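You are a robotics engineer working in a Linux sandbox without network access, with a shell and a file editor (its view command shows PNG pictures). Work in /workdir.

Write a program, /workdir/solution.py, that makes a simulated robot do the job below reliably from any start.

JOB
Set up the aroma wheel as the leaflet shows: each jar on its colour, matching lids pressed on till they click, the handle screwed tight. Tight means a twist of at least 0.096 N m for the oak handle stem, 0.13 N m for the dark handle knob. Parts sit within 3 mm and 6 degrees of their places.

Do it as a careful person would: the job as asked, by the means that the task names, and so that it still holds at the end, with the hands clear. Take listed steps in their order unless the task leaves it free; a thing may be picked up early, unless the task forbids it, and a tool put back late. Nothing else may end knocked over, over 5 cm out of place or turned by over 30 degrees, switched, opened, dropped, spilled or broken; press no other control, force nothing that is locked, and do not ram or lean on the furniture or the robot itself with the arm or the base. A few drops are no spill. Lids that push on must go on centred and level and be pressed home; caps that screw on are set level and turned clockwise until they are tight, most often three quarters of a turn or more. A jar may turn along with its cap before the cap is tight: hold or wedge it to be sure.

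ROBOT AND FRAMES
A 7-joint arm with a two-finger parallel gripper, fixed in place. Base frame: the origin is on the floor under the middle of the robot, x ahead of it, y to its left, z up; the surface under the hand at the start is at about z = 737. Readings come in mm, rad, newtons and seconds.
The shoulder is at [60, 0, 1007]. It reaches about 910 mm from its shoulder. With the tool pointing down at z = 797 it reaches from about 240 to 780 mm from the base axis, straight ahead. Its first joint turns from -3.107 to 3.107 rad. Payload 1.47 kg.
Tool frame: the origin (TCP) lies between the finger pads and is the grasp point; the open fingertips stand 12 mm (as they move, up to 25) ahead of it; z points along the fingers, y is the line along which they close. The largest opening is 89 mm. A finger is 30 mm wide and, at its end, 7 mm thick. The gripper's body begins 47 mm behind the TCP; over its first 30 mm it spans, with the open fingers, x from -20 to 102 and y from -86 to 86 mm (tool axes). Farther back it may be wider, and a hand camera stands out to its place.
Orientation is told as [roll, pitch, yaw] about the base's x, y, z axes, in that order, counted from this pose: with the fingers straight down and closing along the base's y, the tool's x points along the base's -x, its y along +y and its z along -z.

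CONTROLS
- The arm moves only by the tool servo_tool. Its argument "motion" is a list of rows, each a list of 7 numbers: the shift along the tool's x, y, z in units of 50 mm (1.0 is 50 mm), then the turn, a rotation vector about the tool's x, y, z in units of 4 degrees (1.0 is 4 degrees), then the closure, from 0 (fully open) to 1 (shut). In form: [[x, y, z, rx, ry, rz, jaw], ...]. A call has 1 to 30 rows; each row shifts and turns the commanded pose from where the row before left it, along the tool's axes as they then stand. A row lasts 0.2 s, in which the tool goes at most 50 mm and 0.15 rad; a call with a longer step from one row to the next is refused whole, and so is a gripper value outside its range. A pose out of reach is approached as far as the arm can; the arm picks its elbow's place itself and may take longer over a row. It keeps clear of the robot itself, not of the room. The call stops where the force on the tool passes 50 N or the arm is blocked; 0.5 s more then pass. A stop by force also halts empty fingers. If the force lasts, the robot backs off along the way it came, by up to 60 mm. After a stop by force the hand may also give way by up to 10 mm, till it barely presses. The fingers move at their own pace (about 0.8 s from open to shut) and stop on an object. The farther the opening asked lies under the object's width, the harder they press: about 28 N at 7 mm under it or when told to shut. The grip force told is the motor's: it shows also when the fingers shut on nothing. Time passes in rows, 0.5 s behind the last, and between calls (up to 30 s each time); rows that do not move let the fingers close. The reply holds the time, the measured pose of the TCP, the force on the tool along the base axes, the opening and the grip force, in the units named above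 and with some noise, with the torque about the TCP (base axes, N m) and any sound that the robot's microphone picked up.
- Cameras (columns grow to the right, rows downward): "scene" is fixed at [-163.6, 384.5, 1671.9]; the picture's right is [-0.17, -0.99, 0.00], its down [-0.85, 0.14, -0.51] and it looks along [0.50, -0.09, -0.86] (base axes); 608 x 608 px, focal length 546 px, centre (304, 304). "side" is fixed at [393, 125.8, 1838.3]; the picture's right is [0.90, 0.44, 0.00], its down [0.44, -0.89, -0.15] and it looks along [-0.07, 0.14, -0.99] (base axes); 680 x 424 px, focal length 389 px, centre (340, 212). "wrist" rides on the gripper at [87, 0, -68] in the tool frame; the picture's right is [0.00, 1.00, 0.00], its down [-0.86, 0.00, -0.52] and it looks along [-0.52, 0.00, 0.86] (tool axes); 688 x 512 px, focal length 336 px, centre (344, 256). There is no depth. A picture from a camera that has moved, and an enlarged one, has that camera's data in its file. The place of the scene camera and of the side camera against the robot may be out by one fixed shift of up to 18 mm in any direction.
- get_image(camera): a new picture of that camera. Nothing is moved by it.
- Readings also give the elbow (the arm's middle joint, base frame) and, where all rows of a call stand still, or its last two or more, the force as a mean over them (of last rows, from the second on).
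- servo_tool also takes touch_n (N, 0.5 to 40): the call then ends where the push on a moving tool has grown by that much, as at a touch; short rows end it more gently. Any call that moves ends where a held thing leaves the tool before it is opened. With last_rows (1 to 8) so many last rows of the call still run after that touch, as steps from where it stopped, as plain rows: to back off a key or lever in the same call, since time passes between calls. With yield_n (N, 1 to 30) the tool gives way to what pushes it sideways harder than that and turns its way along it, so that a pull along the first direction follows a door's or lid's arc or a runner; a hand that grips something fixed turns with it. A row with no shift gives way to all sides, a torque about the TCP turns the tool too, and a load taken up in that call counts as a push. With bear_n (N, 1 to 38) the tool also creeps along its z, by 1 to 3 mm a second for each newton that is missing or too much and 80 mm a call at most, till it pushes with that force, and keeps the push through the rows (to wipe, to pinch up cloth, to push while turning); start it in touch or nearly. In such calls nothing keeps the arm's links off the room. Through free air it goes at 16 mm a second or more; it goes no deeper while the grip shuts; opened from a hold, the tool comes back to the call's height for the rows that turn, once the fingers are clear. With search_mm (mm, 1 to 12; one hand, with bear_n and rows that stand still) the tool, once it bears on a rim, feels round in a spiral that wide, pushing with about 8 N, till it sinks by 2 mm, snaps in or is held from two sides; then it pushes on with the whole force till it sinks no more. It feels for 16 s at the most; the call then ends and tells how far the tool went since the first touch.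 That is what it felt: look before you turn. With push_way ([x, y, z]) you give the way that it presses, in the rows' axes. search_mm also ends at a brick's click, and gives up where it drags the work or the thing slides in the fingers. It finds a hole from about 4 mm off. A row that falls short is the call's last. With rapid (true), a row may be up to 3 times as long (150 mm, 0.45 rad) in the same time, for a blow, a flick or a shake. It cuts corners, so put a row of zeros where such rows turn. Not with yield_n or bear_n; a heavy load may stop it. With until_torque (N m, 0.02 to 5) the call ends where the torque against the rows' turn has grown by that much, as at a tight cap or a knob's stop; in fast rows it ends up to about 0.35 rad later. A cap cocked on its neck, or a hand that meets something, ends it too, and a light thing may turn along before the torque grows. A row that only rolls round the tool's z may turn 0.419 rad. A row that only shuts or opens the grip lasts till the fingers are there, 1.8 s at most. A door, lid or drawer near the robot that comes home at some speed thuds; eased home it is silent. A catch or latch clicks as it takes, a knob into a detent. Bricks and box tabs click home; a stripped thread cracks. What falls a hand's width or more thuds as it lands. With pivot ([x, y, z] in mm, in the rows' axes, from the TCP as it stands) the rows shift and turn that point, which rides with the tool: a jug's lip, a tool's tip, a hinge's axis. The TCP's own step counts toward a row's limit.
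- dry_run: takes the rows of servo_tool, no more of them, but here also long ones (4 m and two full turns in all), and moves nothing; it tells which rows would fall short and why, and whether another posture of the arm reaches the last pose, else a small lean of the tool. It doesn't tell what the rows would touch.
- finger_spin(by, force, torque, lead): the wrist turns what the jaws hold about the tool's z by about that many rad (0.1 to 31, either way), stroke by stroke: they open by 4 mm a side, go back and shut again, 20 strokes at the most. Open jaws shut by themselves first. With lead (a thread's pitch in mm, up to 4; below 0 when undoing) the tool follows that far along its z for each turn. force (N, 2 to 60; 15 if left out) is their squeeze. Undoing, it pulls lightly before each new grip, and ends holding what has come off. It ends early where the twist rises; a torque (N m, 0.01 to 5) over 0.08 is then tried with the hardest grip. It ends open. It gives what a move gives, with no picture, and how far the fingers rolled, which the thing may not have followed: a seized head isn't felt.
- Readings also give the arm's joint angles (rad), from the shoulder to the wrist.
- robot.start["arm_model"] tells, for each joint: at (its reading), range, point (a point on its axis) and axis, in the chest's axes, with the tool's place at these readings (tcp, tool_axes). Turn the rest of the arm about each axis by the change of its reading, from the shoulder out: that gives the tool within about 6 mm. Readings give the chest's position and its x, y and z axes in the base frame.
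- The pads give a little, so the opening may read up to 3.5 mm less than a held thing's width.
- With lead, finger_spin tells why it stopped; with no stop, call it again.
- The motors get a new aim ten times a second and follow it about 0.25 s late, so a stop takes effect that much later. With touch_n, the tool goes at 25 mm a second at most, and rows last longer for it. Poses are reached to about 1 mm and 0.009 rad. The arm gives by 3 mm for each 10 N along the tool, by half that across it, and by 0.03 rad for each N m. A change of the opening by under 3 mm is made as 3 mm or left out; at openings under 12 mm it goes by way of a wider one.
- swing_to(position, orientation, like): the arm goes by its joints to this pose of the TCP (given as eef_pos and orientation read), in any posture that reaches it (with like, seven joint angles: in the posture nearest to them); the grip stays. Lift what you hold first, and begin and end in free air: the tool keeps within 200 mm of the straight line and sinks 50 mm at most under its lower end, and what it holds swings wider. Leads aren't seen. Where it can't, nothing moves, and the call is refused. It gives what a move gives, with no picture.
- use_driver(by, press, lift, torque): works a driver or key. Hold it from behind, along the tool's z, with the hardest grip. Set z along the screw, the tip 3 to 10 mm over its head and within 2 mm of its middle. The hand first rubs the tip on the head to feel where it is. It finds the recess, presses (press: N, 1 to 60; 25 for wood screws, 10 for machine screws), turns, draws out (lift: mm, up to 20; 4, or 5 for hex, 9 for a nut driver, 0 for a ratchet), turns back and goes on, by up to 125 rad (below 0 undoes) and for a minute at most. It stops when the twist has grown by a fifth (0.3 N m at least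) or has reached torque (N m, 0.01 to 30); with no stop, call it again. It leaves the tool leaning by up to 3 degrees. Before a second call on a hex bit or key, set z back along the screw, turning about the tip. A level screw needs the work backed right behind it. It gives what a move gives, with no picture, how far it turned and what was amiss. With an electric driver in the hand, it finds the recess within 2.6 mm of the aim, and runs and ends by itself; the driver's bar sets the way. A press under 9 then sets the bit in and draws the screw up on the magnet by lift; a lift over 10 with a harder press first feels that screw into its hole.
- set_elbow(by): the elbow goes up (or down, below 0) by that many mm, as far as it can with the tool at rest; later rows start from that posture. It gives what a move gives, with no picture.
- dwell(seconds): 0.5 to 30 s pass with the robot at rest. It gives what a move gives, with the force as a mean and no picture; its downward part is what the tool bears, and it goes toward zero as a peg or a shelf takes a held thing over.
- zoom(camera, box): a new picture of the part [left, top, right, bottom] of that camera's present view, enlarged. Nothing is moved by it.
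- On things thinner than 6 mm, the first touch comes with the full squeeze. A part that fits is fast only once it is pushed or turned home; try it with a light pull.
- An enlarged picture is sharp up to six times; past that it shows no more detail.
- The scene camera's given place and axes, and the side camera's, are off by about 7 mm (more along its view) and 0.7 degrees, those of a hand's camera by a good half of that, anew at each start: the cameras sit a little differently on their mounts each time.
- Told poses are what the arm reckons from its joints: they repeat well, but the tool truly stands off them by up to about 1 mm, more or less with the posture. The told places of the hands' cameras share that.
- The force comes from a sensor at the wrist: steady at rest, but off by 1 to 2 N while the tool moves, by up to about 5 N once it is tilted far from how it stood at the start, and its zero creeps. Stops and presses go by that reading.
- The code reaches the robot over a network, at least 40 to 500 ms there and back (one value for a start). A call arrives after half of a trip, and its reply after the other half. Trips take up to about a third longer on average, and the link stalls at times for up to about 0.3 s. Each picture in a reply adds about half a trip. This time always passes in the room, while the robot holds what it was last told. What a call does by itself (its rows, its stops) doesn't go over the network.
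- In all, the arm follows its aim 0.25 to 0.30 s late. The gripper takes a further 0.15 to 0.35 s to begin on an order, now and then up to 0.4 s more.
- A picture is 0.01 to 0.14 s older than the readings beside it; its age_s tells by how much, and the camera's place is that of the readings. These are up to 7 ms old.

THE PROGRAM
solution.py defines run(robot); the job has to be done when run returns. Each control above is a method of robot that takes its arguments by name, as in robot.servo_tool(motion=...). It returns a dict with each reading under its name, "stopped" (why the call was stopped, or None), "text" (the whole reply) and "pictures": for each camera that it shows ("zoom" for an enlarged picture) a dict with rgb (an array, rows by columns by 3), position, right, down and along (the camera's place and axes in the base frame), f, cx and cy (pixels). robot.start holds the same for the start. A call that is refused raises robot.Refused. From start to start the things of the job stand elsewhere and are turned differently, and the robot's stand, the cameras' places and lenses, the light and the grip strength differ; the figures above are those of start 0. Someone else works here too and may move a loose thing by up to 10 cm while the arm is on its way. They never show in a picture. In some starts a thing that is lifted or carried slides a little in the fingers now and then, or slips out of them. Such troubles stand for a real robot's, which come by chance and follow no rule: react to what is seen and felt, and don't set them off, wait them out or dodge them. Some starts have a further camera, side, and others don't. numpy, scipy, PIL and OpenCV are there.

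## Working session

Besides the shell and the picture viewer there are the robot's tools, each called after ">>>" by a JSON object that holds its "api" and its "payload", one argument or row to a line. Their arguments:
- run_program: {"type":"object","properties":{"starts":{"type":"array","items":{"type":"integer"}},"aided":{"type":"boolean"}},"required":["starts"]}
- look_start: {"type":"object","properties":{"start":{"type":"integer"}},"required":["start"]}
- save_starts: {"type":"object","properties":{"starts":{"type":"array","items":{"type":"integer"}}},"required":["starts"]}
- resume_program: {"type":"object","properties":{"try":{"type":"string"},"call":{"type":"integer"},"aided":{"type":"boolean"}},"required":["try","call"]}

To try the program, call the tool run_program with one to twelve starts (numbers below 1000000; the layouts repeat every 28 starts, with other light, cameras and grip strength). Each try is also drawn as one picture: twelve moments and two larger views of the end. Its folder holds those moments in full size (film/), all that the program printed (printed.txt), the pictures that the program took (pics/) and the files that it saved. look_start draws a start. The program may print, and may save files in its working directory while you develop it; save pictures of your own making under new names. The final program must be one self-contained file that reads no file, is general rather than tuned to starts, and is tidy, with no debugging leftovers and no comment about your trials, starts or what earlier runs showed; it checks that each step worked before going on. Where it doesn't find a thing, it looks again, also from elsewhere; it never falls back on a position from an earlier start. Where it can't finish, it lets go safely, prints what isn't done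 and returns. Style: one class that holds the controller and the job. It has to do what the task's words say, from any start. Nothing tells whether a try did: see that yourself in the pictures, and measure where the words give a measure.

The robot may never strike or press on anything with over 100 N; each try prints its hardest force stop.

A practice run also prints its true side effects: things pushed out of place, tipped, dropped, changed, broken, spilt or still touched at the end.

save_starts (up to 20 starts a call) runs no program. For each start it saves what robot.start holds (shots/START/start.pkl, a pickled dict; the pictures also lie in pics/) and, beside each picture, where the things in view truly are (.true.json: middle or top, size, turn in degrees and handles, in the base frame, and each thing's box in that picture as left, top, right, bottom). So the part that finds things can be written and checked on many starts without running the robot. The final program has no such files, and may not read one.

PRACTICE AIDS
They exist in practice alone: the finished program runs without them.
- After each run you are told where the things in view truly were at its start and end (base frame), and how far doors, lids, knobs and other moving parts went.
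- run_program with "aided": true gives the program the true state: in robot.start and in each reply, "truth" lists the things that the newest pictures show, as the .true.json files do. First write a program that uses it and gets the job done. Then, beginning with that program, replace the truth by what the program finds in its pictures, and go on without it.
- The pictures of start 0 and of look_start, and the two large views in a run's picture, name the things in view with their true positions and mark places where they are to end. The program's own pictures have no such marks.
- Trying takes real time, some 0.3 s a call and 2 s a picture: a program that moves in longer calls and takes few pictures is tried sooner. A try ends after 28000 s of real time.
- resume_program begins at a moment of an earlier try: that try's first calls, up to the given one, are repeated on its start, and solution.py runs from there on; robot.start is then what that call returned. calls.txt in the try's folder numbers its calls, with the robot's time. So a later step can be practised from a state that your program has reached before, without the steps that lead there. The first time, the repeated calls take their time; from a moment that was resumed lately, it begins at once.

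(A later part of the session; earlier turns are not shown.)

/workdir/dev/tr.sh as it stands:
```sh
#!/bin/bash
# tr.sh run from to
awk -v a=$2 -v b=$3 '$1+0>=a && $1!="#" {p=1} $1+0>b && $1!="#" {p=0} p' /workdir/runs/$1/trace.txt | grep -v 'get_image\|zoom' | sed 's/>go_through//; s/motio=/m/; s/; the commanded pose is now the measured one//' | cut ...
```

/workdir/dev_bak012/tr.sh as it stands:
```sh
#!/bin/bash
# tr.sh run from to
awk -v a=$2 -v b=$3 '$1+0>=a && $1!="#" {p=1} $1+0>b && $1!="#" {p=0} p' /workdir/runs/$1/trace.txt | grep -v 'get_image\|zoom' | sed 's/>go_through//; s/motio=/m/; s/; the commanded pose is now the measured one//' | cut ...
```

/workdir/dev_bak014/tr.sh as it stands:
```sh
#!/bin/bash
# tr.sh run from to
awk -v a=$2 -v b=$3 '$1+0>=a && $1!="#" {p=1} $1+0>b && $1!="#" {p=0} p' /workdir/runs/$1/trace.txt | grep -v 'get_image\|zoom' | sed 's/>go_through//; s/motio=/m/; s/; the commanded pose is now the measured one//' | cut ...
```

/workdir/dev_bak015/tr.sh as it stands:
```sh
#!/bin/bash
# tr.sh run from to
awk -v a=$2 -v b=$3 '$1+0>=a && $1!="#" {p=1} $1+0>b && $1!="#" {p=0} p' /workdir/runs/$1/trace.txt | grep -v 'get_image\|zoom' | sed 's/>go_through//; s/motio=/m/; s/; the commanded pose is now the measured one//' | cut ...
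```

>>> {"api": "run_program", "payload": {
  "starts": [13,24,23,39,44,48,53,27,49,46],
  "aided": true
}}

```text
start 13: the program ran to its end; ended at 1540 s after 794 calls; force stops 0; side effects: none; picture: runs/016_start13/film.png
truly, at the start (base frame, mm): aroma wheel middle [419.0, 391.0, 766.0], turned -42.0 degrees; lemon aroma jar middle [338.0, 544.0, 772.0], turned -157.0 degrees; apple aroma jar middle [237.0, 684.0, 772.0], turned -157.0 degrees; peach aroma jar middle [145.0, 502.0, 772.0], turned -77.0 degrees; rose aroma jar middle [316.0, 699.0, 772.0], turned -145.0 degrees; cherry aroma jar middle [253.0, 311.0, 772.0], turned -27.0 degrees; plum aroma jar middle [227.0, 457.0, 772.0], turned 173.0 degrees; violet aroma jar middle [111.0, 559.0, 772.0], turned 73.0 degrees; vanilla aroma jar middle [198.0, 635.0, 772.0], turned -102.0 degrees; brass collar middle [656.0, 248.0, 752.0], turned 91.0 degrees; yellow jar lid middle [626.0, -13.0, 755.0], turned 82.0 degrees; green jar lid middle [786.0, 253.0, 755.0], turned 46.0 degrees; orange jar lid middle [649.0, 133.0, 755.0], turned 110.0 degrees; pink jar lid middle [709.0, 298.0, 755.0], turned -72.0 degrees; red jar lid middle [516.0, 227.0, 755.0], turned 110.0 degrees; purple jar lid middle [455.0, 178.0, 755.0], turned -95.0 degrees
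truly, at the end (base frame, mm): aroma wheel middle [419.0, 391.0, 766.0], turned -42.0 degrees; lemon aroma jar middle [396.0, 323.0, 791.0], turned 30.0 degrees; apple aroma jar middle [451.0, 327.0, 791.0], turned 177.0 degrees; peach aroma jar middle [488.0, 368.0, 791.0], turned -81.0 degrees; rose aroma jar middle [483.0, 422.0, 791.0], turned 171.0 degrees; cherry aroma jar middle [443.0, 459.0, 791.0], turned -14.0 degrees; plum aroma jar middle [388.0, 456.0, 791.0], turned -140.0 degrees; violet aroma jar middle [351.0, 415.0, 791.0], turned 148.0 degrees; vanilla aroma jar middle [354.0, 359.0, 791.0], turned 26.0 degrees; brass collar middle [420.0, 391.0, 850.0], turned 109.0 degrees; yellow jar lid middle [396.0, 323.0, 817.0], turned -26.0 degrees; green jar lid middle [451.0, 327.0, 817.0], turned 143.0 degrees; orange jar lid middle [488.0, 368.0, 817.0], turned 169.0 degrees; pink jar lid middle [483.0, 422.0, 817.0], turned -71.0 degrees; red jar lid middle [443.0, 459.0, 817.0], turned 154.0 degrees; purple jar lid middle [388.0, 456.0, 817.0], turned -9.0 degrees
164 orange jar stopped in row 4: the held thing left the tool
794  missing []
794  real s 1734

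start 24: the program ran to its end; ended at 1648 s after 825 calls; force stops 0; side effects: none; picture: runs/016_start24/film.png
truly, at the start (base frame, mm): aroma wheel middle [419.0, 224.0, 764.0], turned -45.0 degrees; lemon aroma jar middle [491.0, 391.0, 771.0], turned -79.0 degrees; apple aroma jar middle [368.0, 494.0, 771.0], turned -78.0 degrees; peach aroma jar middle [218.0, 634.0, 771.0], turned -95.0 degrees; rose aroma jar middle [238.0, 396.0, 771.0], turned 123.0 degrees; cherry aroma jar middle [449.0, 448.0, 771.0], turned -169.0 degrees; plum aroma jar middle [585.0, 335.0, 771.0], turned -25.0 degrees; violet aroma jar middle [238.0, 311.0, 771.0], turned 80.0 degrees; vanilla aroma jar middle [153.0, 402.0, 771.0], turned -66.0 degrees; brass collar middle [811.0, 212.0, 750.0], turned 0.0 degrees; yellow jar lid middle [701.0, -160.0, 754.0], turned 119.0 degrees; green jar lid middle [459.0, 13.0, 754.0], turned -65.0 degrees; orange jar lid middle [613.0, 189.0, 754.0], turned 147.0 degrees; pink jar lid middle [634.0, 65.0, 754.0], turned 48.0 degrees; red jar lid middle [707.0, 36.0, 754.0], turned 98.0 degrees; purple jar lid middle [657.0, 134.0, 754.0], turned 134.0 degrees
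truly, at the end (base frame, mm): aroma wheel middle [419.0, 224.0, 764.0], turned -45.0 degrees; lemon aroma jar middle [392.0, 157.0, 790.0], turned 129.0 degrees; apple aroma jar middle [447.0, 157.0, 790.0], turned 156.0 degrees; peach aroma jar middle [486.0, 196.0, 790.0], turned -70.0 degrees; rose aroma jar middle [486.0, 251.0, 790.0], turned -109.0 degrees; cherry aroma jar middle [448.0, 290.0, 790.0], turned -150.0 degrees; plum aroma jar middle [393.0, 291.0, 790.0], turned -79.0 degrees; violet aroma jar middle [353.0, 252.0, 790.0], turned 178.0 degrees; vanilla aroma jar middle [353.0, 197.0, 790.0], turned 41.0 degrees; brass collar middle [419.0, 224.0, 848.0], turned -9.0 degrees; yellow jar lid middle [392.0, 157.0, 815.0], turned -8.0 degrees; green jar lid middle [447.0, 157.0, 815.0], turned -161.0 degrees; orange jar lid middle [486.0, 196.0, 815.0], turned 106.0 degrees; pink jar lid middle [486.0, 251.0, 815.0], turned 63.0 degrees; red jar lid middle [448.0, 290.0, 815.0], turned 162.0 degrees; purple jar lid middle [393.0, 291.0, 815.0], turned -126.0 degrees
825  missing []
825  real s 1808

start 23: the program ran to its end; ended at 1707 s after 807 calls; force stops 0; side effects: none; picture: runs/016_start23/film.png
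truly, at the start (base frame, mm): aroma wheel middle [497.0, 340.0, 766.0], turned -42.0 degrees; lemon aroma jar middle [353.0, 547.0, 773.0], turned 85.0 degrees; apple aroma jar middle [381.0, 463.0, 773.0], turned 168.0 degrees; peach aroma jar middle [420.0, 519.0, 773.0], turned 124.0 degrees; rose aroma jar middle [429.0, 151.0, 773.0], turned 167.0 degrees; cherry aroma jar middle [275.0, 517.0, 773.0], turned 30.0 degrees; plum aroma jar middle [208.0, 479.0, 773.0], turned 42.0 degrees; violet aroma jar middle [378.0, 223.0, 773.0], turned 21.0 degrees; vanilla aroma jar middle [228.0, 396.0, 773.0], turned -35.0 degrees; brass collar middle [676.0, 134.0, 752.0], turned 42.0 degrees; yellow jar lid middle [617.0, 186.0, 756.0], turned 142.0 degrees; green jar lid middle [694.0, 262.0, 756.0], turned -125.0 degrees; orange jar lid middle [767.0, 272.0, 756.0], turned 141.0 degrees; pink jar lid middle [643.0, 15.0, 756.0], turned -7.0 degrees; red jar lid middle [566.0, 148.0, 756.0], turned 38.0 degrees; purple jar lid middle [847.0, 236.0, 756.0], turned 10.0 degrees
truly, at the end (base frame, mm): aroma wheel middle [540.0, 343.0, 766.0], turned -42.0 degrees; lemon aroma jar middle [517.0, 275.0, 792.0], turned -85.0 degrees; apple aroma jar middle [572.0, 278.0, 792.0], turned 150.0 degrees; peach aroma jar middle [607.0, 319.0, 792.0], turned 51.0 degrees; rose aroma jar middle [605.0, 373.0, 792.0], turned 170.0 degrees; cherry aroma jar middle [565.0, 411.0, 792.0], turned 103.0 degrees; plum aroma jar middle [509.0, 408.0, 792.0], turned 4.0 degrees; violet aroma jar middle [473.0, 367.0, 792.0], turned 147.0 degrees; vanilla aroma jar middle [476.0, 312.0, 792.0], turned 91.0 degrees; brass collar middle [540.0, 343.0, 850.0], turned 61.0 degrees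; yellow jar lid middle [517.0, 275.0, 817.0], turned 58.0 degrees; green jar lid middle [572.0, 278.0, 817.0], turned 149.0 degrees; orange jar lid middle [607.0, 319.0, 817.0], turned 102.0 degrees; pink jar lid middle [605.0, 373.0, 817.0], turned 17.0 degrees; red jar lid middle [565.0, 411.0, 817.0], turned 94.0 degrees; purple jar lid middle [509.0, 408.0, 817.0], turned 127.0 degrees
807  missing []
807  real s 1948

start 39: the program ran to its end; ended at 2689 s after 1205 calls; force stops 0; side effects: none; picture: runs/016_start39/film.png
truly, at the start (base frame, mm): aroma wheel middle [476.0, 359.0, 757.0], turned -47.0 degrees; lemon aroma jar middle [151.0, 477.0, 764.0], turned -18.0 degrees; apple aroma jar middle [481.0, 645.0, 764.0], turned -163.0 degrees; peach aroma jar middle [425.0, 598.0, 764.0], turned 136.0 degrees; rose aroma jar middle [232.0, 440.0, 764.0], turned -23.0 degrees; cherry aroma jar middle [632.0, 210.0, 764.0], turned -150.0 degrees; plum aroma jar middle [338.0, 588.0, 764.0], turned 161.0 degrees; violet aroma jar middle [328.0, 259.0, 764.0], turned -180.0 degrees; vanilla aroma jar middle [71.0, 591.0, 764.0], turned 132.0 degrees; brass collar middle [759.0, -10.0, 743.0], turned -69.0 degrees; yellow jar lid middle [869.0, 189.0, 747.0], turned 88.0 degrees; green jar lid middle [611.0, 454.0, 747.0], turned -105.0 degrees; orange jar lid middle [659.0, 306.0, 747.0], turned -40.0 degrees; pink jar lid middle [686.0, 387.0, 747.0], turned -113.0 degrees; red jar lid middle [725.0, 116.0, 747.0], turned -12.0 degrees; purple jar lid middle [437.0, 177.0, 747.0], turned -54.0 degrees
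truly, at the end (base frame, mm): aroma wheel middle [476.0, 359.0, 757.0], turned -47.0 degrees; lemon aroma jar middle [447.0, 294.0, 783.0], turned -128.0 degrees; apple aroma jar middle [502.0, 292.0, 783.0], turned -62.0 degrees; peach aroma jar middle [542.0, 329.0, 783.0], turned 53.0 degrees; rose aroma jar middle [543.0, 384.0, 783.0], turned -125.0 degrees; cherry aroma jar middle [506.0, 425.0, 783.0], turned 170.0 degrees; plum aroma jar middle [451.0, 427.0, 783.0], turned 177.0 degrees; violet aroma jar middle [411.0, 390.0, 783.0], turned 59.0 degrees; vanilla aroma jar middle [408.0, 333.0, 783.0], turned 86.0 degrees; brass collar middle [476.0, 360.0, 841.0], turned -24.0 degrees; yellow jar lid middle [447.0, 294.0, 808.0], turned -17.0 degrees; green jar lid middle [502.0, 292.0, 808.0], turned 168.0 degrees; orange jar lid middle [542.0, 329.0, 808.0], turned -92.0 degrees; pink jar lid middle [543.0, 384.0, 808.0], turned -122.0 degrees; red jar lid middle [506.0, 425.0, 808.0], turned 43.0 degrees; purple jar lid middle [451.0, 427.0, 808.0], turned -139.0 degrees
1205  missing []
1205  real s 2667

start 44: the program ran to its end; ended at 1672 s after 852 calls; force stops 0; side effects: none; picture: runs/016_start44/film.png
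truly, at the start (base frame, mm): aroma wheel middle [623.0, -47.0, 753.0], turned 87.0 degrees; lemon aroma jar middle [500.0, 139.0, 760.0], turned 84.0 degrees; apple aroma jar middle [666.0, 151.0, 760.0], turned 0.0 degrees; peach aroma jar middle [473.0, 228.0, 760.0], turned 176.0 degrees; rose aroma jar middle [625.0, 345.0, 760.0], turned 84.0 degrees; cherry aroma jar middle [604.0, 145.0, 760.0], turned -44.0 degrees; plum aroma jar middle [598.0, 256.0, 760.0], turned -116.0 degrees; violet aroma jar middle [444.0, 40.0, 760.0], turned 10.0 degrees; vanilla aroma jar middle [708.0, 248.0, 760.0], turned 130.0 degrees; brass collar middle [534.0, -281.0, 739.0], turned -14.0 degrees; yellow jar lid middle [724.0, -339.0, 743.0], turned 44.0 degrees; green jar lid middle [454.0, -425.0, 743.0], turned -18.0 degrees; orange jar lid middle [625.0, -357.0, 743.0], turned -33.0 degrees; pink jar lid middle [563.0, -452.0, 743.0], turned -20.0 degrees; red jar lid middle [420.0, -248.0, 743.0], turned -6.0 degrees; purple jar lid middle [427.0, -362.0, 743.0], turned 160.0 degrees
truly, at the end (base frame, mm): aroma wheel middle [623.0, -47.0, 753.0], turned 87.0 degrees; lemon aroma jar middle [690.0, -22.0, 779.0], turned 104.0 degrees; apple aroma jar middle [655.0, 18.0, 779.0], turned -85.0 degrees; peach aroma jar middle [599.0, 21.0, 779.0], turned -103.0 degrees; rose aroma jar middle [558.0, -16.0, 779.0], turned -154.0 degrees; cherry aroma jar middle [556.0, -71.0, 779.0], turned 140.0 degrees; plum aroma jar middle [593.0, -112.0, 779.0], turned 4.0 degrees; violet aroma jar middle [648.0, -115.0, 779.0], turned -65.0 degrees; vanilla aroma jar middle [688.0, -77.0, 779.0], turned 84.0 degrees; brass collar middle [624.0, -47.0, 837.0], turned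 4.0 degrees; yellow jar lid middle [690.0, -22.0, 804.0], turned 91.0 degrees; green jar lid middle [655.0, 18.0, 804.0], turned 94.0 degrees; orange jar lid middle [599.0, 21.0, 804.0], turned 87.0 degrees; pink jar lid middle [558.0, -16.0, 804.0], turned 174.0 degrees; red jar lid middle [556.0, -71.0, 804.0], turned -132.0 degrees; purple jar lid middle [593.0, -112.0, 804.0], turned -114.0 degrees
852  missing []
852  real s 1917

start 48: the program ran to its end; ended at 2170 s after 1131 calls; force stops 0; side effects: none; picture: runs/016_start48/film.png
truly, at the start (base frame, mm): aroma wheel middle [418.0, 242.0, 766.0], turned 27.0 degrees; lemon aroma jar middle [465.0, 510.0, 772.0], turned 20.0 degrees; apple aroma jar middle [171.0, 417.0, 772.0], turned -45.0 degrees; peach aroma jar middle [253.0, 615.0, 772.0], turned 16.0 degrees; rose aroma jar middle [262.0, 393.0, 772.0], turned -128.0 degrees; cherry aroma jar middle [497.0, 619.0, 772.0], turned 91.0 degrees; plum aroma jar middle [372.0, 531.0, 772.0], turned -52.0 degrees; violet aroma jar middle [179.0, 351.0, 772.0], turned -122.0 degrees; vanilla aroma jar middle [305.0, 460.0, 772.0], turned -28.0 degrees; brass collar middle [868.0, 166.0, 752.0], turned 116.0 degrees; yellow jar lid middle [640.0, -75.0, 755.0], turned -135.0 degrees; green jar lid middle [485.0, 37.0, 755.0], turned 157.0 degrees; orange jar lid middle [655.0, 109.0, 755.0], turned 42.0 degrees; pink jar lid middle [711.0, 82.0, 755.0], turned 93.0 degrees; red jar lid middle [639.0, 321.0, 755.0], turned -113.0 degrees; purple jar lid middle [545.0, 65.0, 755.0], turned -51.0 degrees
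truly, at the end (base frame, mm): aroma wheel middle [418.0, 242.0, 766.0], turned 27.0 degrees; lemon aroma jar middle [473.0, 195.0, 791.0], turned 34.0 degrees; apple aroma jar middle [489.0, 247.0, 791.0], turned 169.0 degrees; peach aroma jar middle [466.0, 297.0, 791.0], turned -87.0 degrees; rose aroma jar middle [414.0, 314.0, 791.0], turned -63.0 degrees; cherry aroma jar middle [364.0, 290.0, 791.0], turned 175.0 degrees; plum aroma jar middle [347.0, 238.0, 791.0], turned 78.0 degrees; violet aroma jar middle [370.0, 188.0, 791.0], turned 43.0 degrees; vanilla aroma jar middle [423.0, 171.0, 791.0], turned -169.0 degrees; brass collar middle [417.0, 243.0, 850.0], turned 136.0 degrees; yellow jar lid middle [473.0, 195.0, 816.0], turned -169.0 degrees; green jar lid middle [489.0, 247.0, 816.0], turned 160.0 degrees; orange jar lid middle [466.0, 297.0, 816.0], turned 95.0 degrees; pink jar lid middle [414.0, 314.0, 816.0], turned -179.0 degrees; red jar lid middle [364.0, 290.0, 816.0], turned 125.0 degrees; purple jar lid middle [347.0, 238.0, 816.0], turned 138.0 degrees
298 orange jar stopped in row 5: the held thing left the tool
431 yellow jar stopped in row 4: the held thing left the tool
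567 purple jar stopped in row 5: the held thing left the tool
1131  missing []
1131  real s 2293

start 53: the program ran to its end; ended at 2804 s after 1336 calls; force stops 0; side effects: none; picture: runs/016_start53/film.png
truly, at the start (base frame, mm): aroma wheel middle [464.0, 92.0, 757.0], turned -91.0 degrees; lemon aroma jar middle [555.0, 308.0, 764.0], turned -178.0 degrees; apple aroma jar middle [545.0, 409.0, 764.0], turned -127.0 degrees; peach aroma jar middle [716.0, 335.0, 764.0], turned 87.0 degrees; rose aroma jar middle [351.0, 300.0, 764.0], turned 166.0 degrees; cherry aroma jar middle [671.0, 278.0, 764.0], turned 139.0 degrees; plum aroma jar middle [355.0, 417.0, 764.0], turned 31.0 degrees; violet aroma jar middle [431.0, 410.0, 764.0], turned 39.0 degrees; vanilla aroma jar middle [638.0, 172.0, 764.0], turned 163.0 degrees; brass collar middle [468.0, -334.0, 743.0], turned -84.0 degrees; yellow jar lid middle [366.0, -239.0, 747.0], turned -150.0 degrees; green jar lid middle [608.0, -148.0, 747.0], turned 107.0 degrees; orange jar lid middle [565.0, -298.0, 747.0], turned 39.0 degrees; pink jar lid middle [502.0, -70.0, 747.0], turned 71.0 degrees; red jar lid middle [392.0, -309.0, 747.0], turned -176.0 degrees; purple jar lid middle [304.0, 9.0, 747.0], turned -19.0 degrees
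truly, at the end (base frame, mm): aroma wheel middle [464.0, 92.0, 757.0], turned -91.0 degrees; lemon aroma jar middle [397.0, 66.0, 783.0], turned 171.0 degrees; apple aroma jar middle [436.0, 26.0, 783.0], turned 80.0 degrees; peach aroma jar middle [491.0, 26.0, 783.0], turned -6.0 degrees; rose aroma jar middle [530.0, 64.0, 783.0], turned 97.0 degrees; cherry aroma jar middle [531.0, 119.0, 783.0], turned 141.0 degrees; plum aroma jar middle [493.0, 158.0, 783.0], turned 172.0 degrees; violet aroma jar middle [438.0, 159.0, 783.0], turned -29.0 degrees; vanilla aroma jar middle [398.0, 121.0, 783.0], turned -122.0 degrees; brass collar middle [464.0, 93.0, 841.0], turned -37.0 degrees; yellow jar lid middle [397.0, 66.0, 808.0], turned 105.0 degrees; green jar lid middle [436.0, 26.0, 808.0], turned 11.0 degrees; orange jar lid middle [491.0, 26.0, 808.0], turned 8.0 degrees; pink jar lid middle [530.0, 64.0, 808.0], turned -105.0 degrees; red jar lid middle [531.0, 119.0, 808.0], turned -7.0 degrees; purple jar lid middle [493.0, 158.0, 808.0], turned -73.0 degrees
776  the pink lid would not stand
1336  missing []
1336  real s 2761

start 27: the program ran to its end; ended at 2673 s after 1411 calls; force stops 0; side effects: none; picture: runs/016_start27/film.png
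truly, at the start (base frame, mm): aroma wheel middle [473.0, 420.0, 755.0], turned -137.0 degrees; lemon aroma jar middle [143.0, 554.0, 761.0], turned 166.0 degrees; apple aroma jar middle [146.0, 671.0, 761.0], turned -41.0 degrees; peach aroma jar middle [188.0, 764.0, 761.0], turned -149.0 degrees; rose aroma jar middle [342.0, 650.0, 761.0], turned 14.0 degrees; cherry aroma jar middle [315.0, 550.0, 761.0], turned 60.0 degrees; plum aroma jar middle [342.0, 312.0, 761.0], turned -36.0 degrees; violet aroma jar middle [469.0, 643.0, 761.0], turned 38.0 degrees; vanilla aroma jar middle [351.0, 749.0, 761.0], turned -129.0 degrees; brass collar middle [673.0, 348.0, 741.0], turned -20.0 degrees; yellow jar lid middle [578.0, 106.0, 744.0], turned -135.0 degrees; green jar lid middle [625.0, 202.0, 744.0], turned 117.0 degrees; orange jar lid middle [664.0, 154.0, 744.0], turned -89.0 degrees; pink jar lid middle [730.0, 256.0, 744.0], turned -129.0 degrees; red jar lid middle [507.0, 154.0, 744.0], turned 134.0 degrees; purple jar lid middle [423.0, 202.0, 744.0], turned -21.0 degrees
truly, at the end (base frame, mm): aroma wheel middle [473.0, 420.0, 755.0], turned -137.0 degrees; lemon aroma jar middle [407.0, 450.0, 780.0], turned -120.0 degrees; apple aroma jar middle [406.0, 395.0, 780.0], turned 77.0 degrees; peach aroma jar middle [444.0, 355.0, 780.0], turned 19.0 degrees; rose aroma jar middle [499.0, 354.0, 780.0], turned -8.0 degrees; cherry aroma jar middle [539.0, 391.0, 780.0], turned 169.0 degrees; plum aroma jar middle [540.0, 447.0, 780.0], turned -22.0 degrees; violet aroma jar middle [502.0, 486.0, 780.0], turned -146.0 degrees; vanilla aroma jar middle [447.0, 488.0, 780.0], turned -94.0 degrees; brass collar middle [473.0, 421.0, 839.0], turned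 -162.0 degrees; yellow jar lid middle [407.0, 450.0, 806.0], turned 9.0 degrees; green jar lid middle [406.0, 395.0, 806.0], turned -63.0 degrees; orange jar lid middle [444.0, 355.0, 806.0], turned 136.0 degrees; pink jar lid middle [499.0, 354.0, 806.0], turned 141.0 degrees; red jar lid middle [539.0, 391.0, 806.0], turned 90.0 degrees; purple jar lid middle [540.0, 447.0, 806.0], turned 149.0 degrees
552  there is no room to take the purple jar
565  there is no room to take the purple jar
579  there is no room to take the purple jar
592  there is no room to take the purple jar
731  the fingers did not get round the red jar
800  the fingers did not get round the red jar
1024  there is no room to take the white lid
1161  the fingers did not get round the white lid
1411  missing []
1411  real s 2747

start 49: the program ran to its end; ended at 2025 s after 973 calls; force stops 0; side effects: none; picture: runs/016_start49/film.png
truly, at the start (base frame, mm): aroma wheel middle [417.0, 399.0, 762.0], turned 132.0 degrees; lemon aroma jar middle [364.0, 709.0, 768.0], turned 162.0 degrees; apple aroma jar middle [206.0, 710.0, 768.0], turned -171.0 degrees; peach aroma jar middle [122.0, 537.0, 768.0], turned 157.0 degrees; rose aroma jar middle [312.0, 571.0, 768.0], turned 81.0 degrees; cherry aroma jar middle [283.0, 302.0, 768.0], turned -173.0 degrees; plum aroma jar middle [602.0, 478.0, 768.0], turned -39.0 degrees; violet aroma jar middle [401.0, 626.0, 768.0], turned 124.0 degrees; vanilla aroma jar middle [530.0, 549.0, 768.0], turned -41.0 degrees; brass collar middle [627.0, -36.0, 748.0], turned 54.0 degrees; yellow jar lid middle [586.0, 82.0, 751.0], turned -34.0 degrees; green jar lid middle [547.0, 292.0, 751.0], turned 36.0 degrees; orange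 jar lid middle [585.0, 194.0, 751.0], turned 146.0 degrees; pink jar lid middle [379.0, 209.0, 751.0], turned -45.0 degrees; red jar lid middle [817.0, 152.0, 751.0], turned 98.0 degrees; purple jar lid middle [751.0, 122.0, 751.0], turned -25.0 degrees
truly, at the end (base frame, mm): aroma wheel middle [417.0, 399.0, 762.0], turned 132.0 degrees; lemon aroma jar middle [448.0, 464.0, 787.0], turned 178.0 degrees; apple aroma jar middle [393.0, 468.0, 787.0], turned -141.0 degrees; peach aroma jar middle [353.0, 430.0, 787.0], turned -128.0 degrees; rose aroma jar middle [350.0, 376.0, 787.0], turned -137.0 degrees; cherry aroma jar middle [387.0, 335.0, 787.0], turned 10.0 degrees; plum aroma jar middle [442.0, 332.0, 787.0], turned -151.0 degrees; violet aroma jar middle [483.0, 369.0, 787.0], turned 37.0 degrees; vanilla aroma jar middle [486.0, 424.0, 787.0], turned 144.0 degrees; brass collar middle [418.0, 399.0, 846.0], turned 117.0 degrees; yellow jar lid middle [448.0, 464.0, 812.0], turned 21.0 degrees; green jar lid middle [393.0, 468.0, 812.0], turned -158.0 degrees; orange jar lid middle [353.0, 430.0, 812.0], turned -72.0 degrees; pink jar lid middle [350.0, 376.0, 812.0], turned 122.0 degrees; red jar lid middle [387.0, 335.0, 812.0], turned -23.0 degrees; purple jar lid middle [442.0, 332.0, 812.0], turned -108.0 degrees
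973  missing []
973  real s 2145

start 46: the program ran to its end; ended at 2621 s after 1351 calls; force stops 0; side effects: none; picture: runs/016_start46/film.png
truly, at the start (base frame, mm): aroma wheel middle [333.0, 377.0, 752.0], turned -49.0 degrees; lemon aroma jar middle [60.0, 469.0, 759.0], turned -116.0 degrees; apple aroma jar middle [86.0, 401.0, 759.0], turned -39.0 degrees; peach aroma jar middle [-36.0, 657.0, 759.0], turned -86.0 degrees; rose aroma jar middle [151.0, 437.0, 759.0], turned -153.0 degrees; cherry aroma jar middle [182.0, 704.0, 759.0], turned -29.0 degrees; plum aroma jar middle [156.0, 549.0, 759.0], turned -50.0 degrees; violet aroma jar middle [139.0, 809.0, 759.0], turned 37.0 degrees; vanilla aroma jar middle [280.0, 566.0, 759.0], turned -42.0 degrees; brass collar middle [560.0, 300.0, 738.0], turned -95.0 degrees; yellow jar lid middle [498.0, -12.0, 742.0], turned -150.0 degrees; green jar lid middle [485.0, 492.0, 742.0], turned 96.0 degrees; orange jar lid middle [501.0, 87.0, 742.0], turned -179.0 degrees; pink jar lid middle [641.0, 346.0, 742.0], turned 87.0 degrees; red jar lid middle [387.0, 187.0, 742.0], turned 84.0 degrees; purple jar lid middle [566.0, 401.0, 742.0], turned 155.0 degrees
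truly, at the end (base frame, mm): aroma wheel middle [333.0, 376.0, 752.0], turned -49.0 degrees; lemon aroma jar middle [301.0, 313.0, 778.0], turned 50.0 degrees; apple aroma jar middle [356.0, 308.0, 778.0], turned 167.0 degrees; peach aroma jar middle [398.0, 344.0, 778.0], turned 158.0 degrees; rose aroma jar middle [401.0, 399.0, 778.0], turned -6.0 degrees; cherry aroma jar middle [366.0, 441.0, 778.0], turned -48.0 degrees; plum aroma jar middle [310.0, 444.0, 778.0], turned -21.0 degrees; violet aroma jar middle [269.0, 410.0, 778.0], turned 156.0 degrees; vanilla aroma jar middle [265.0, 353.0, 778.0], turned -139.0 degrees; brass collar middle [333.0, 377.0, 836.0], turned -77.0 degrees; yellow jar lid middle [301.0, 313.0, 803.0], turned 108.0 degrees; green jar lid middle [356.0, 308.0, 803.0], turned -44.0 degrees; orange jar lid middle [398.0, 344.0, 803.0], turned 98.0 degrees; pink jar lid middle [401.0, 399.0, 803.0], turned -115.0 degrees; red jar lid middle [366.0, 441.0, 803.0], turned -86.0 degrees; purple jar lid middle [310.0, 444.0, 803.0], turned -107.0 degrees
307 pink jar the pink jar did not go into its place
517 white jar stopped in row 6: the held thing left the tool
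620 blue jar stopped in row 6: the held thing left the tool
1317  the red lid would not stand
1351  missing []
1351  real s 2612
```

```bash
cd /workdir; dev/tr.sh 016_start27 500 900 210 | grep '#\|stopped' | grep -v "wheel True" | head -120
```

```text
501 fit>insert>feel  m17 touch=8 1082.2 [502.0,485.3,799.4] [0.2,0.0,0.8] [-0.06,0.09,0.0] 31.6 18.8 [0.7,0.1,-0.1,1.0,-0.3] stopped in row 13: touch
  # rest blue jar [ 0.79  0.14 -0.23] [0.45 0.66 0.23]
507 fit>press>feel  m13 touch=5 1090.7 [502.1,485.9,829.6] [0.4,0.1,0.5] [-0.04,0.09,0.0] 0.0 13.7 [0.7,0.1,-0.1,1.1,-0.3] stopped in row 12: touch
  # touch jar [ 0.55  0.44 -0.21]
  # pressed False [ 0.55  0.44 -0.21] [ 0.1 -0.3  0.3]
  # find purple jar True 0.72 0.67 [341.5  312.16 735.84]   [0.42 0.  ]
  # gripped purple jar [-0.63  0.24  0.  ] 0.75
  # DROP purple jar [423.3 373.3 949.4] 67
  # PRINT Trying again: dropped
  # stock purple jar 0.75 0.44 None None None
  # onwheel purple jar None 0.56 0.47 [402.39 357.32 754.21] [0.04 0.04 1.  ]
  # settle blue lid [387.17 259.51 735.84] [0. 0. 1.] | 2.24/1.00[0. 0. 1.] 1.11/0.57[ 0.11 -0.99  0.  ] 1.11/0.60[-0.74  0.67  0.  ] [np.float64(1.0), 0.01]
  # find blue lid True 1.00 0.78 [386.55 258.89 735.84]  [np.float64(1.0), 0.01] [1. 0.]
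  # gripped blue lid [0.22 0.33 0.  ] 0.82
  # held lid [ 0.  -0.3 -0.5] 0.0 0.83
550 make_room>set_down>feel  m28 touch=4 1164.8 [633.4,301.0,762.6] [0.3,0.4,0.5] [-0.06,0.08,0.0] 33.6 18.8 [0.6,-0.2,0.2,0.9,-0.1] stopped in row 13: touch
  # set down 0.5 [0. 0. 1.]
  # PRINT Trying again: there is no room to take the purple jar
  # stock purple jar 0.00 0.00 None None None
  # onwheel purple jar None 0.54 0.48 [402.79 358.49 753.87] [0.02 0.01 1.  ]
  # PRINT Trying again: there is no room to take the purple jar
  # stock purple jar 0.54 0.47 None None None
  # onwheel purple jar None 0.46 0.52 [404.5  358.87 796.9 ] [-0.02 -0.   -1.  ]
  # PRINT Trying again: there is no room to take the purple jar
  # stock purple jar 0.54 0.48 None None None
  # onwheel purple jar None 0.47 0.52 [404.79 358.9  797.19] [-0.03 -0.01 -1.  ]
  # PRINT Trying again: there is no room to take the purple jar
  # stock purple jar 0.80 0.23 None None None
  # onwheel purple jar None 0.53 0.46 [402.14 357.01 754.3 ] [0.04 0.05 1.  ]
  # gripped purple jar [-0.4   0.59 -0.22] 0.64
  # held jar [ 0.81 -0.28 -1.26] 0.0 0.83
618 take_upright>set_down>feel  m28 touch=4 1327.3 [522.5,222.9,773.9] [0.6,0.4,0.0] [-0.09,0.11,0.02] 31.6 18.8 [0.8,-0.4,1.5,0.5,-2.0] stopped in row 12: touch
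  # set down 1.2 [0. 0. 1.]
  # settle purple jar [532.26 242.63 735.84] [0. 0. 1.] | 2.42/1.00[0. 0. 1.] 1.71/0.92[ 0.  0. -1.] 1.23/0.63[0.41 0.91 0.  ] 
  # find purple jar True 0.89 0.68 [532.51 242.51 735.84]   [0.7 0. ]
  # gripped purple jar [-0.56  0.55 -0.  ] 0.74
  # held jar [ 0.   -0.25 -0.25] 0.0 0.77
642 fit>insert>feel  m16 touch=8 1360.7 [540.1,446.6,798.9] [0.4,0.2,0.8] [-0.1,0.11,-0.01] 31.6 19.0 [0.6,0.2,-0.1,1.0,0.5] stopped in row 12: touch
  # rest purple jar [0.35 0.6  0.45] [ 0.54 -0.44 -0.44]
648 fit>press>feel  m13 touch=5 1369.2 [539.8,445.8,829.5] [0.6,0.4,0.5] [-0.06,0.09,-0.01] 0.0 13.8 [0.6,0.2,-0.1,1.1,0.4] stopped in row 12: touch
  # touch jar [ 0.57  0.09 -0.31]
  # pressed False [ 0.57  0.09 -0.31] [-0.1 -0.2  0.1]
  # find red jar True 0.84 0.59 [315.37 549.54 735.84]   [0.68 0.  ]
  # gripped red jar [-0.12  0.33 -0.  ] 0.69
  # DROP red jar [351. 534. 860.] 166
  # PRINT Trying again: dropped
  # stock red jar 0.94 0.68 None [303.24 562.1  751.84] [-0.76  0.65  0.  ]
  # settle red jar [302.16 560.67 751.84] [-0.73  0.69  0.  ] | 2.04/0.96[-0.73  0.69  0.  ] 1.65/0.70[ 0.72 -0.69  0.  ] 1.36/0.62[-0.96  0.29  0.  ] 
  # find red jar True 0.00 0.00 [302.16 560.67 751.84] [-0.73  0.69  0.  ]  [0.5  0.05]
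  # stock red jar 0.71 0.59 [302.16 560.67 751.84] [272.96 589.08 751.84] [ 0.71 -0.7   0.  ]
  # stock orange lid 0.00 0.00 [663.75 154.66 735.84] None None
  # stock green lid 0.48 0.52 [624.75 202.29 735.84] None None
  # stock white lid 0.00 0.00 [743.5   87.41 735.84] None None
  # stock blue lid 0.00 0.00 [632.3  299.91 735.84] None None
  # settle red jar [302.21 560.76 751.84] [-0.73  0.69  0.  ] | 2.12/0.99[-0.73  0.69  0.  ] 1.67/0.70[ 0.73 -0.69  0.  ] 1.31/0.65[ 0.  0. -1.] 
  # find red jar True 0.00 0.00 [302.21 560.76 751.84] [-0.73  0.69  0.  ]  [0.5  0.05]
  # stock red jar 0.71 0.58 [302.21 560.76 751.84] [272.62 589.27 751.84] [ 0.72 -0.7   0.  ]
  # stock orange lid 0.00 0.00 [663.75 154.66 735.84] None None
  # stock green lid 0.46 0.44 [624.75 202.29 735.84] None None
  # stock white lid 0.00 0.00 [743.5   87.41 735.84] None None
  # stock blue lid 0.00 0.00 [632.3  299.91 735.84] None None
  # settle red jar [302.15 560.72 751.84] [-0.73  0.69  0.  ] | 2.11/0.99[-0.73  0.69  0.  ] 1.64/0.72[ 0.72 -0.69  0.  ] 1.36/0.63[-0.98  0.18  0.  ] 
  # find red jar True 0.00 0.00 [302.15 560.72 751.84] [-0.73  0.69  0.  ]  [0.53 0.05]
  # stock red jar 0.73 0.59 [302.15 560.72 751.84] [272.43 589.23 751.84] [ 0.72 -0.7   0.  ]
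  # stock orange lid 0.00 0.00 [663.75 154.66 735.84] None None
  # stock green lid 0.45 0.39 [624.75 202.29 735.84] None None
  # stock white lid 0.00 0.00 [743.5   87.41 735.84] None None
  # stock blue lid 0.00 0.00 [632.3  299.91 735.84] None None
  # settle red jar [302.33 560.69 751.84] [-0.73  0.69  0.  ] | 2.11/0.98[-0.73  0.69  0.  ] 1.67/0.72[ 0.73 -0.68  0.  ] 1.33/0.65[ 0.  0. -1.] 
  # find red jar True 0.00 0.00 [302.33 560.69 751.84] [-0.73  0.69  0.  ]  [0.52 0.05]
  # stock red jar 0.76 0.60 [302.33 560.69 751.84] [272.61 589.32 751.84] [ 0.72 -0.7   0.  ]
  # stock orange lid 0.00 0.00 [663.75 154.66 735.84] None None
  # stock green lid 0.63 0.46 [624.75 202.29 735.84] None None
  # stock white lid 0.00 0.00 [743.5   87.41 735.84] None None
  # stock blue lid 0.00 0.00 [632.3  299.91 735.84] None None
  # settle red jar [302.26 560.53 751.84] [-0.73  0.69  0.  ] | 2.08/0.99[-0.73  0.69  0.  ] 1.61/0.72[ 0.73 -0.68  0.  ] 1.31/0.64[ 0.  0. -1.] 
  # find red jar True 0.00 0.00 [302.26 560.53 751.84] [-0.73  0.69  0.  ]  [0.52 0.05]
  # stock red jar 0.72 0.60 [302.26 560.53 751.84] [272.22 589.34 751.84] [ 0.72 -0.69  0.  ]
  # stock pink lid 0.57 0.67 [730.   256.54 735.84] [742.5  237.41 735.84] [0. 0. 1.]
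  # stock orange lid 0.00 0.00 [663.75 154.66 735.84] None None
  # stock green lid 0.47 0.55 [624.75 202.29 735.84] None None
  # stock white lid 0.00 0.00 [743.5   87.41 735.84] None None
  # stock blue lid 0.00 0.00 [632.3  299.91 735.84] None None
  # settle red jar [302.15 560.58 751.84] [-0.73  0.69  0.  ] | 2.11/0.97[-0.73  0.69  0.  ] 1.68/0.71[ 0.73 -0.69  0.  ] 1.25/0.64[ 0.  0. -1.] 
  # find red jar True 0.00 0.00 [302.15 560.58 751.84] [-0.73  0.69  0.  ]  [0.55 0.05]
  # stock red jar 0.76 0.58 [302.15 560.58 751.84] [271.68 590.09 751.84] [ 0.72 -0.7   0.  ]
  # stock orange lid 0.00 0.00 [663.75 154.66 735.84] None None
  # stock green lid 0.46 0.49 [624.75 202.29 735.84] None None
  # stock white lid 0.00 0.00 [743.5   87.41 735.84] None None
  # stock blue lid 0.00 0.00 [632.3  299.91 735.84] None None
  # PRINT Trying again: the fingers did not get round the red jar
  # settle red jar [302.58 560.92 751.84] [-0.73  0.69  0.  ] | 2.08/0.98[-0.73  0.69  0.  ] 1.68/0.71[ 0.73 -0.68  0.  ] 1.38/0.64[-0.96  0.28  0.  ] 
  # find red jar True 0.00 0.00 [302.58 560.92 751.84] [-0.73  0.69  0.  ]  [0.5  0.05]
  # stock red jar 0.75 0.60 [302.58 560.92 751.84] [272.74 589.56 751.84] [ 0.72 -0.7   0.  ]
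  # stock orange lid 0.00 0.00 [663.75 154.66 735.84] None None
  # stock green lid 0.62 0.49 [624.75 202.29 735.84] None None
  # stock white lid 0.00 0.00 [743.5   87.41 735.84] None None
  # stock blue lid 0.00 0.00 [632.3  299.91 735.84] None None
  # settle red jar [302.19 560.69 751.84] [-0.72  0.69  0.  ] | 2.08/0.99[-0.72  0.69  0.  ] 1.69/0.73[ 0.73 -0.68  0.  ] 1.32/0.66[ 0.97 -0.26  0.  ] 
  # find red jar True 0.00 0.00 [302.19 560.69 751.84] [-0.72  0.69  0.  ]  [0.52 0.05]
  # stock white lid 0.74 0.65 [743.5   87.41 735.84] [901.51   3.13 752.84] [-0.52 -0.86  0.  ]
  # stock red jar 0.71 0.60 [302.19 560.69 751.84] [272.4  589.   751.84] [ 0.72 -0.69  0.  ]
  # stock green lid 0.46 0.66 [624.75 202.29 735.84] [629.44 132.92 752.84] [ 0.71 -0.7   0.  ]
  # stock orange lid 0.00 0.00 [663.75 154.66 735.84] None None
  # stock blue lid 0.00 0.00 [632.3  299.91 735.84] None None
  # settle red jar [302.5  560.78 751.84] [-0.73  0.69  0.  ] | 2.09/0.98[-0.73  0.69  0.  ] 1.64/0.72[ 0.73 -0.69  0.  ] 1.28/0.66[ 0.  0. -1.] 
  # find red jar True 0.00 0.00 [302.5  560.78 751.84] [-0.73  0.69  0.  ]  [0.5  0.05]
  # stock red jar 0.75 0.58 [302.5  560.78 751.84] [272.41 589.41 751.84] [ 0.72 -0.7   0.  ]
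  # stock orange lid 0.00 0.00 [663.75 154.66 735.84] None None
  # stock blue lid 0.00 0.00 [632.3  299.91 735.84] None None
  # settle red jar [302.58 560.78 751.84] [-0.73  0.68  0.  ] | 2.08/0.97[-0.73  0.68  0.  ] 1.65/0.73[ 0.73 -0.69  0.  ] 1.27/0.64[ 0.  0. -1.] 
  # find red jar True 0.00 0.00 [302.58 560.78 751.84] [-0.73  0.68  0.  ]  [0.52 0.05]
  # stock red jar 0.73 0.57 [302.58 560.78 751.84] [272.24 589.79 751.84] [ 0.72 -0.7   0.  ]
  # stock orange lid 0.00 0.00 [663.75 154.66 735.84] None None
  # stock blue lid 0.00 0.00 [632.3  299.91 735.84] None None
  # settle red jar [302.1  560.7  751.84] [-0.73  0.69  0.  ] | 2.10/0.97[-0.73  0.69  0.  ] 1.68/0.71[ 0.73 -0.68  0.  ] 1.27/0.64[ 0.  0. -1.] 
  # find red jar True 0.00 0.00 [302.1  560.7  751.84] [-0.73  0.69  0.  ]  [0.52 0.05]
  # stock red jar 0.72 0.59 [302.1  560.7  751.84] [272.58 589.29 751.84] [ 0.72 -0.7   0.  ]
  # stock orange lid 0.00 0.00 [663.75 154.66 735.84] None None
  # stock blue lid 0.00 0.00 [632.3  299.91 735.84] None None
```

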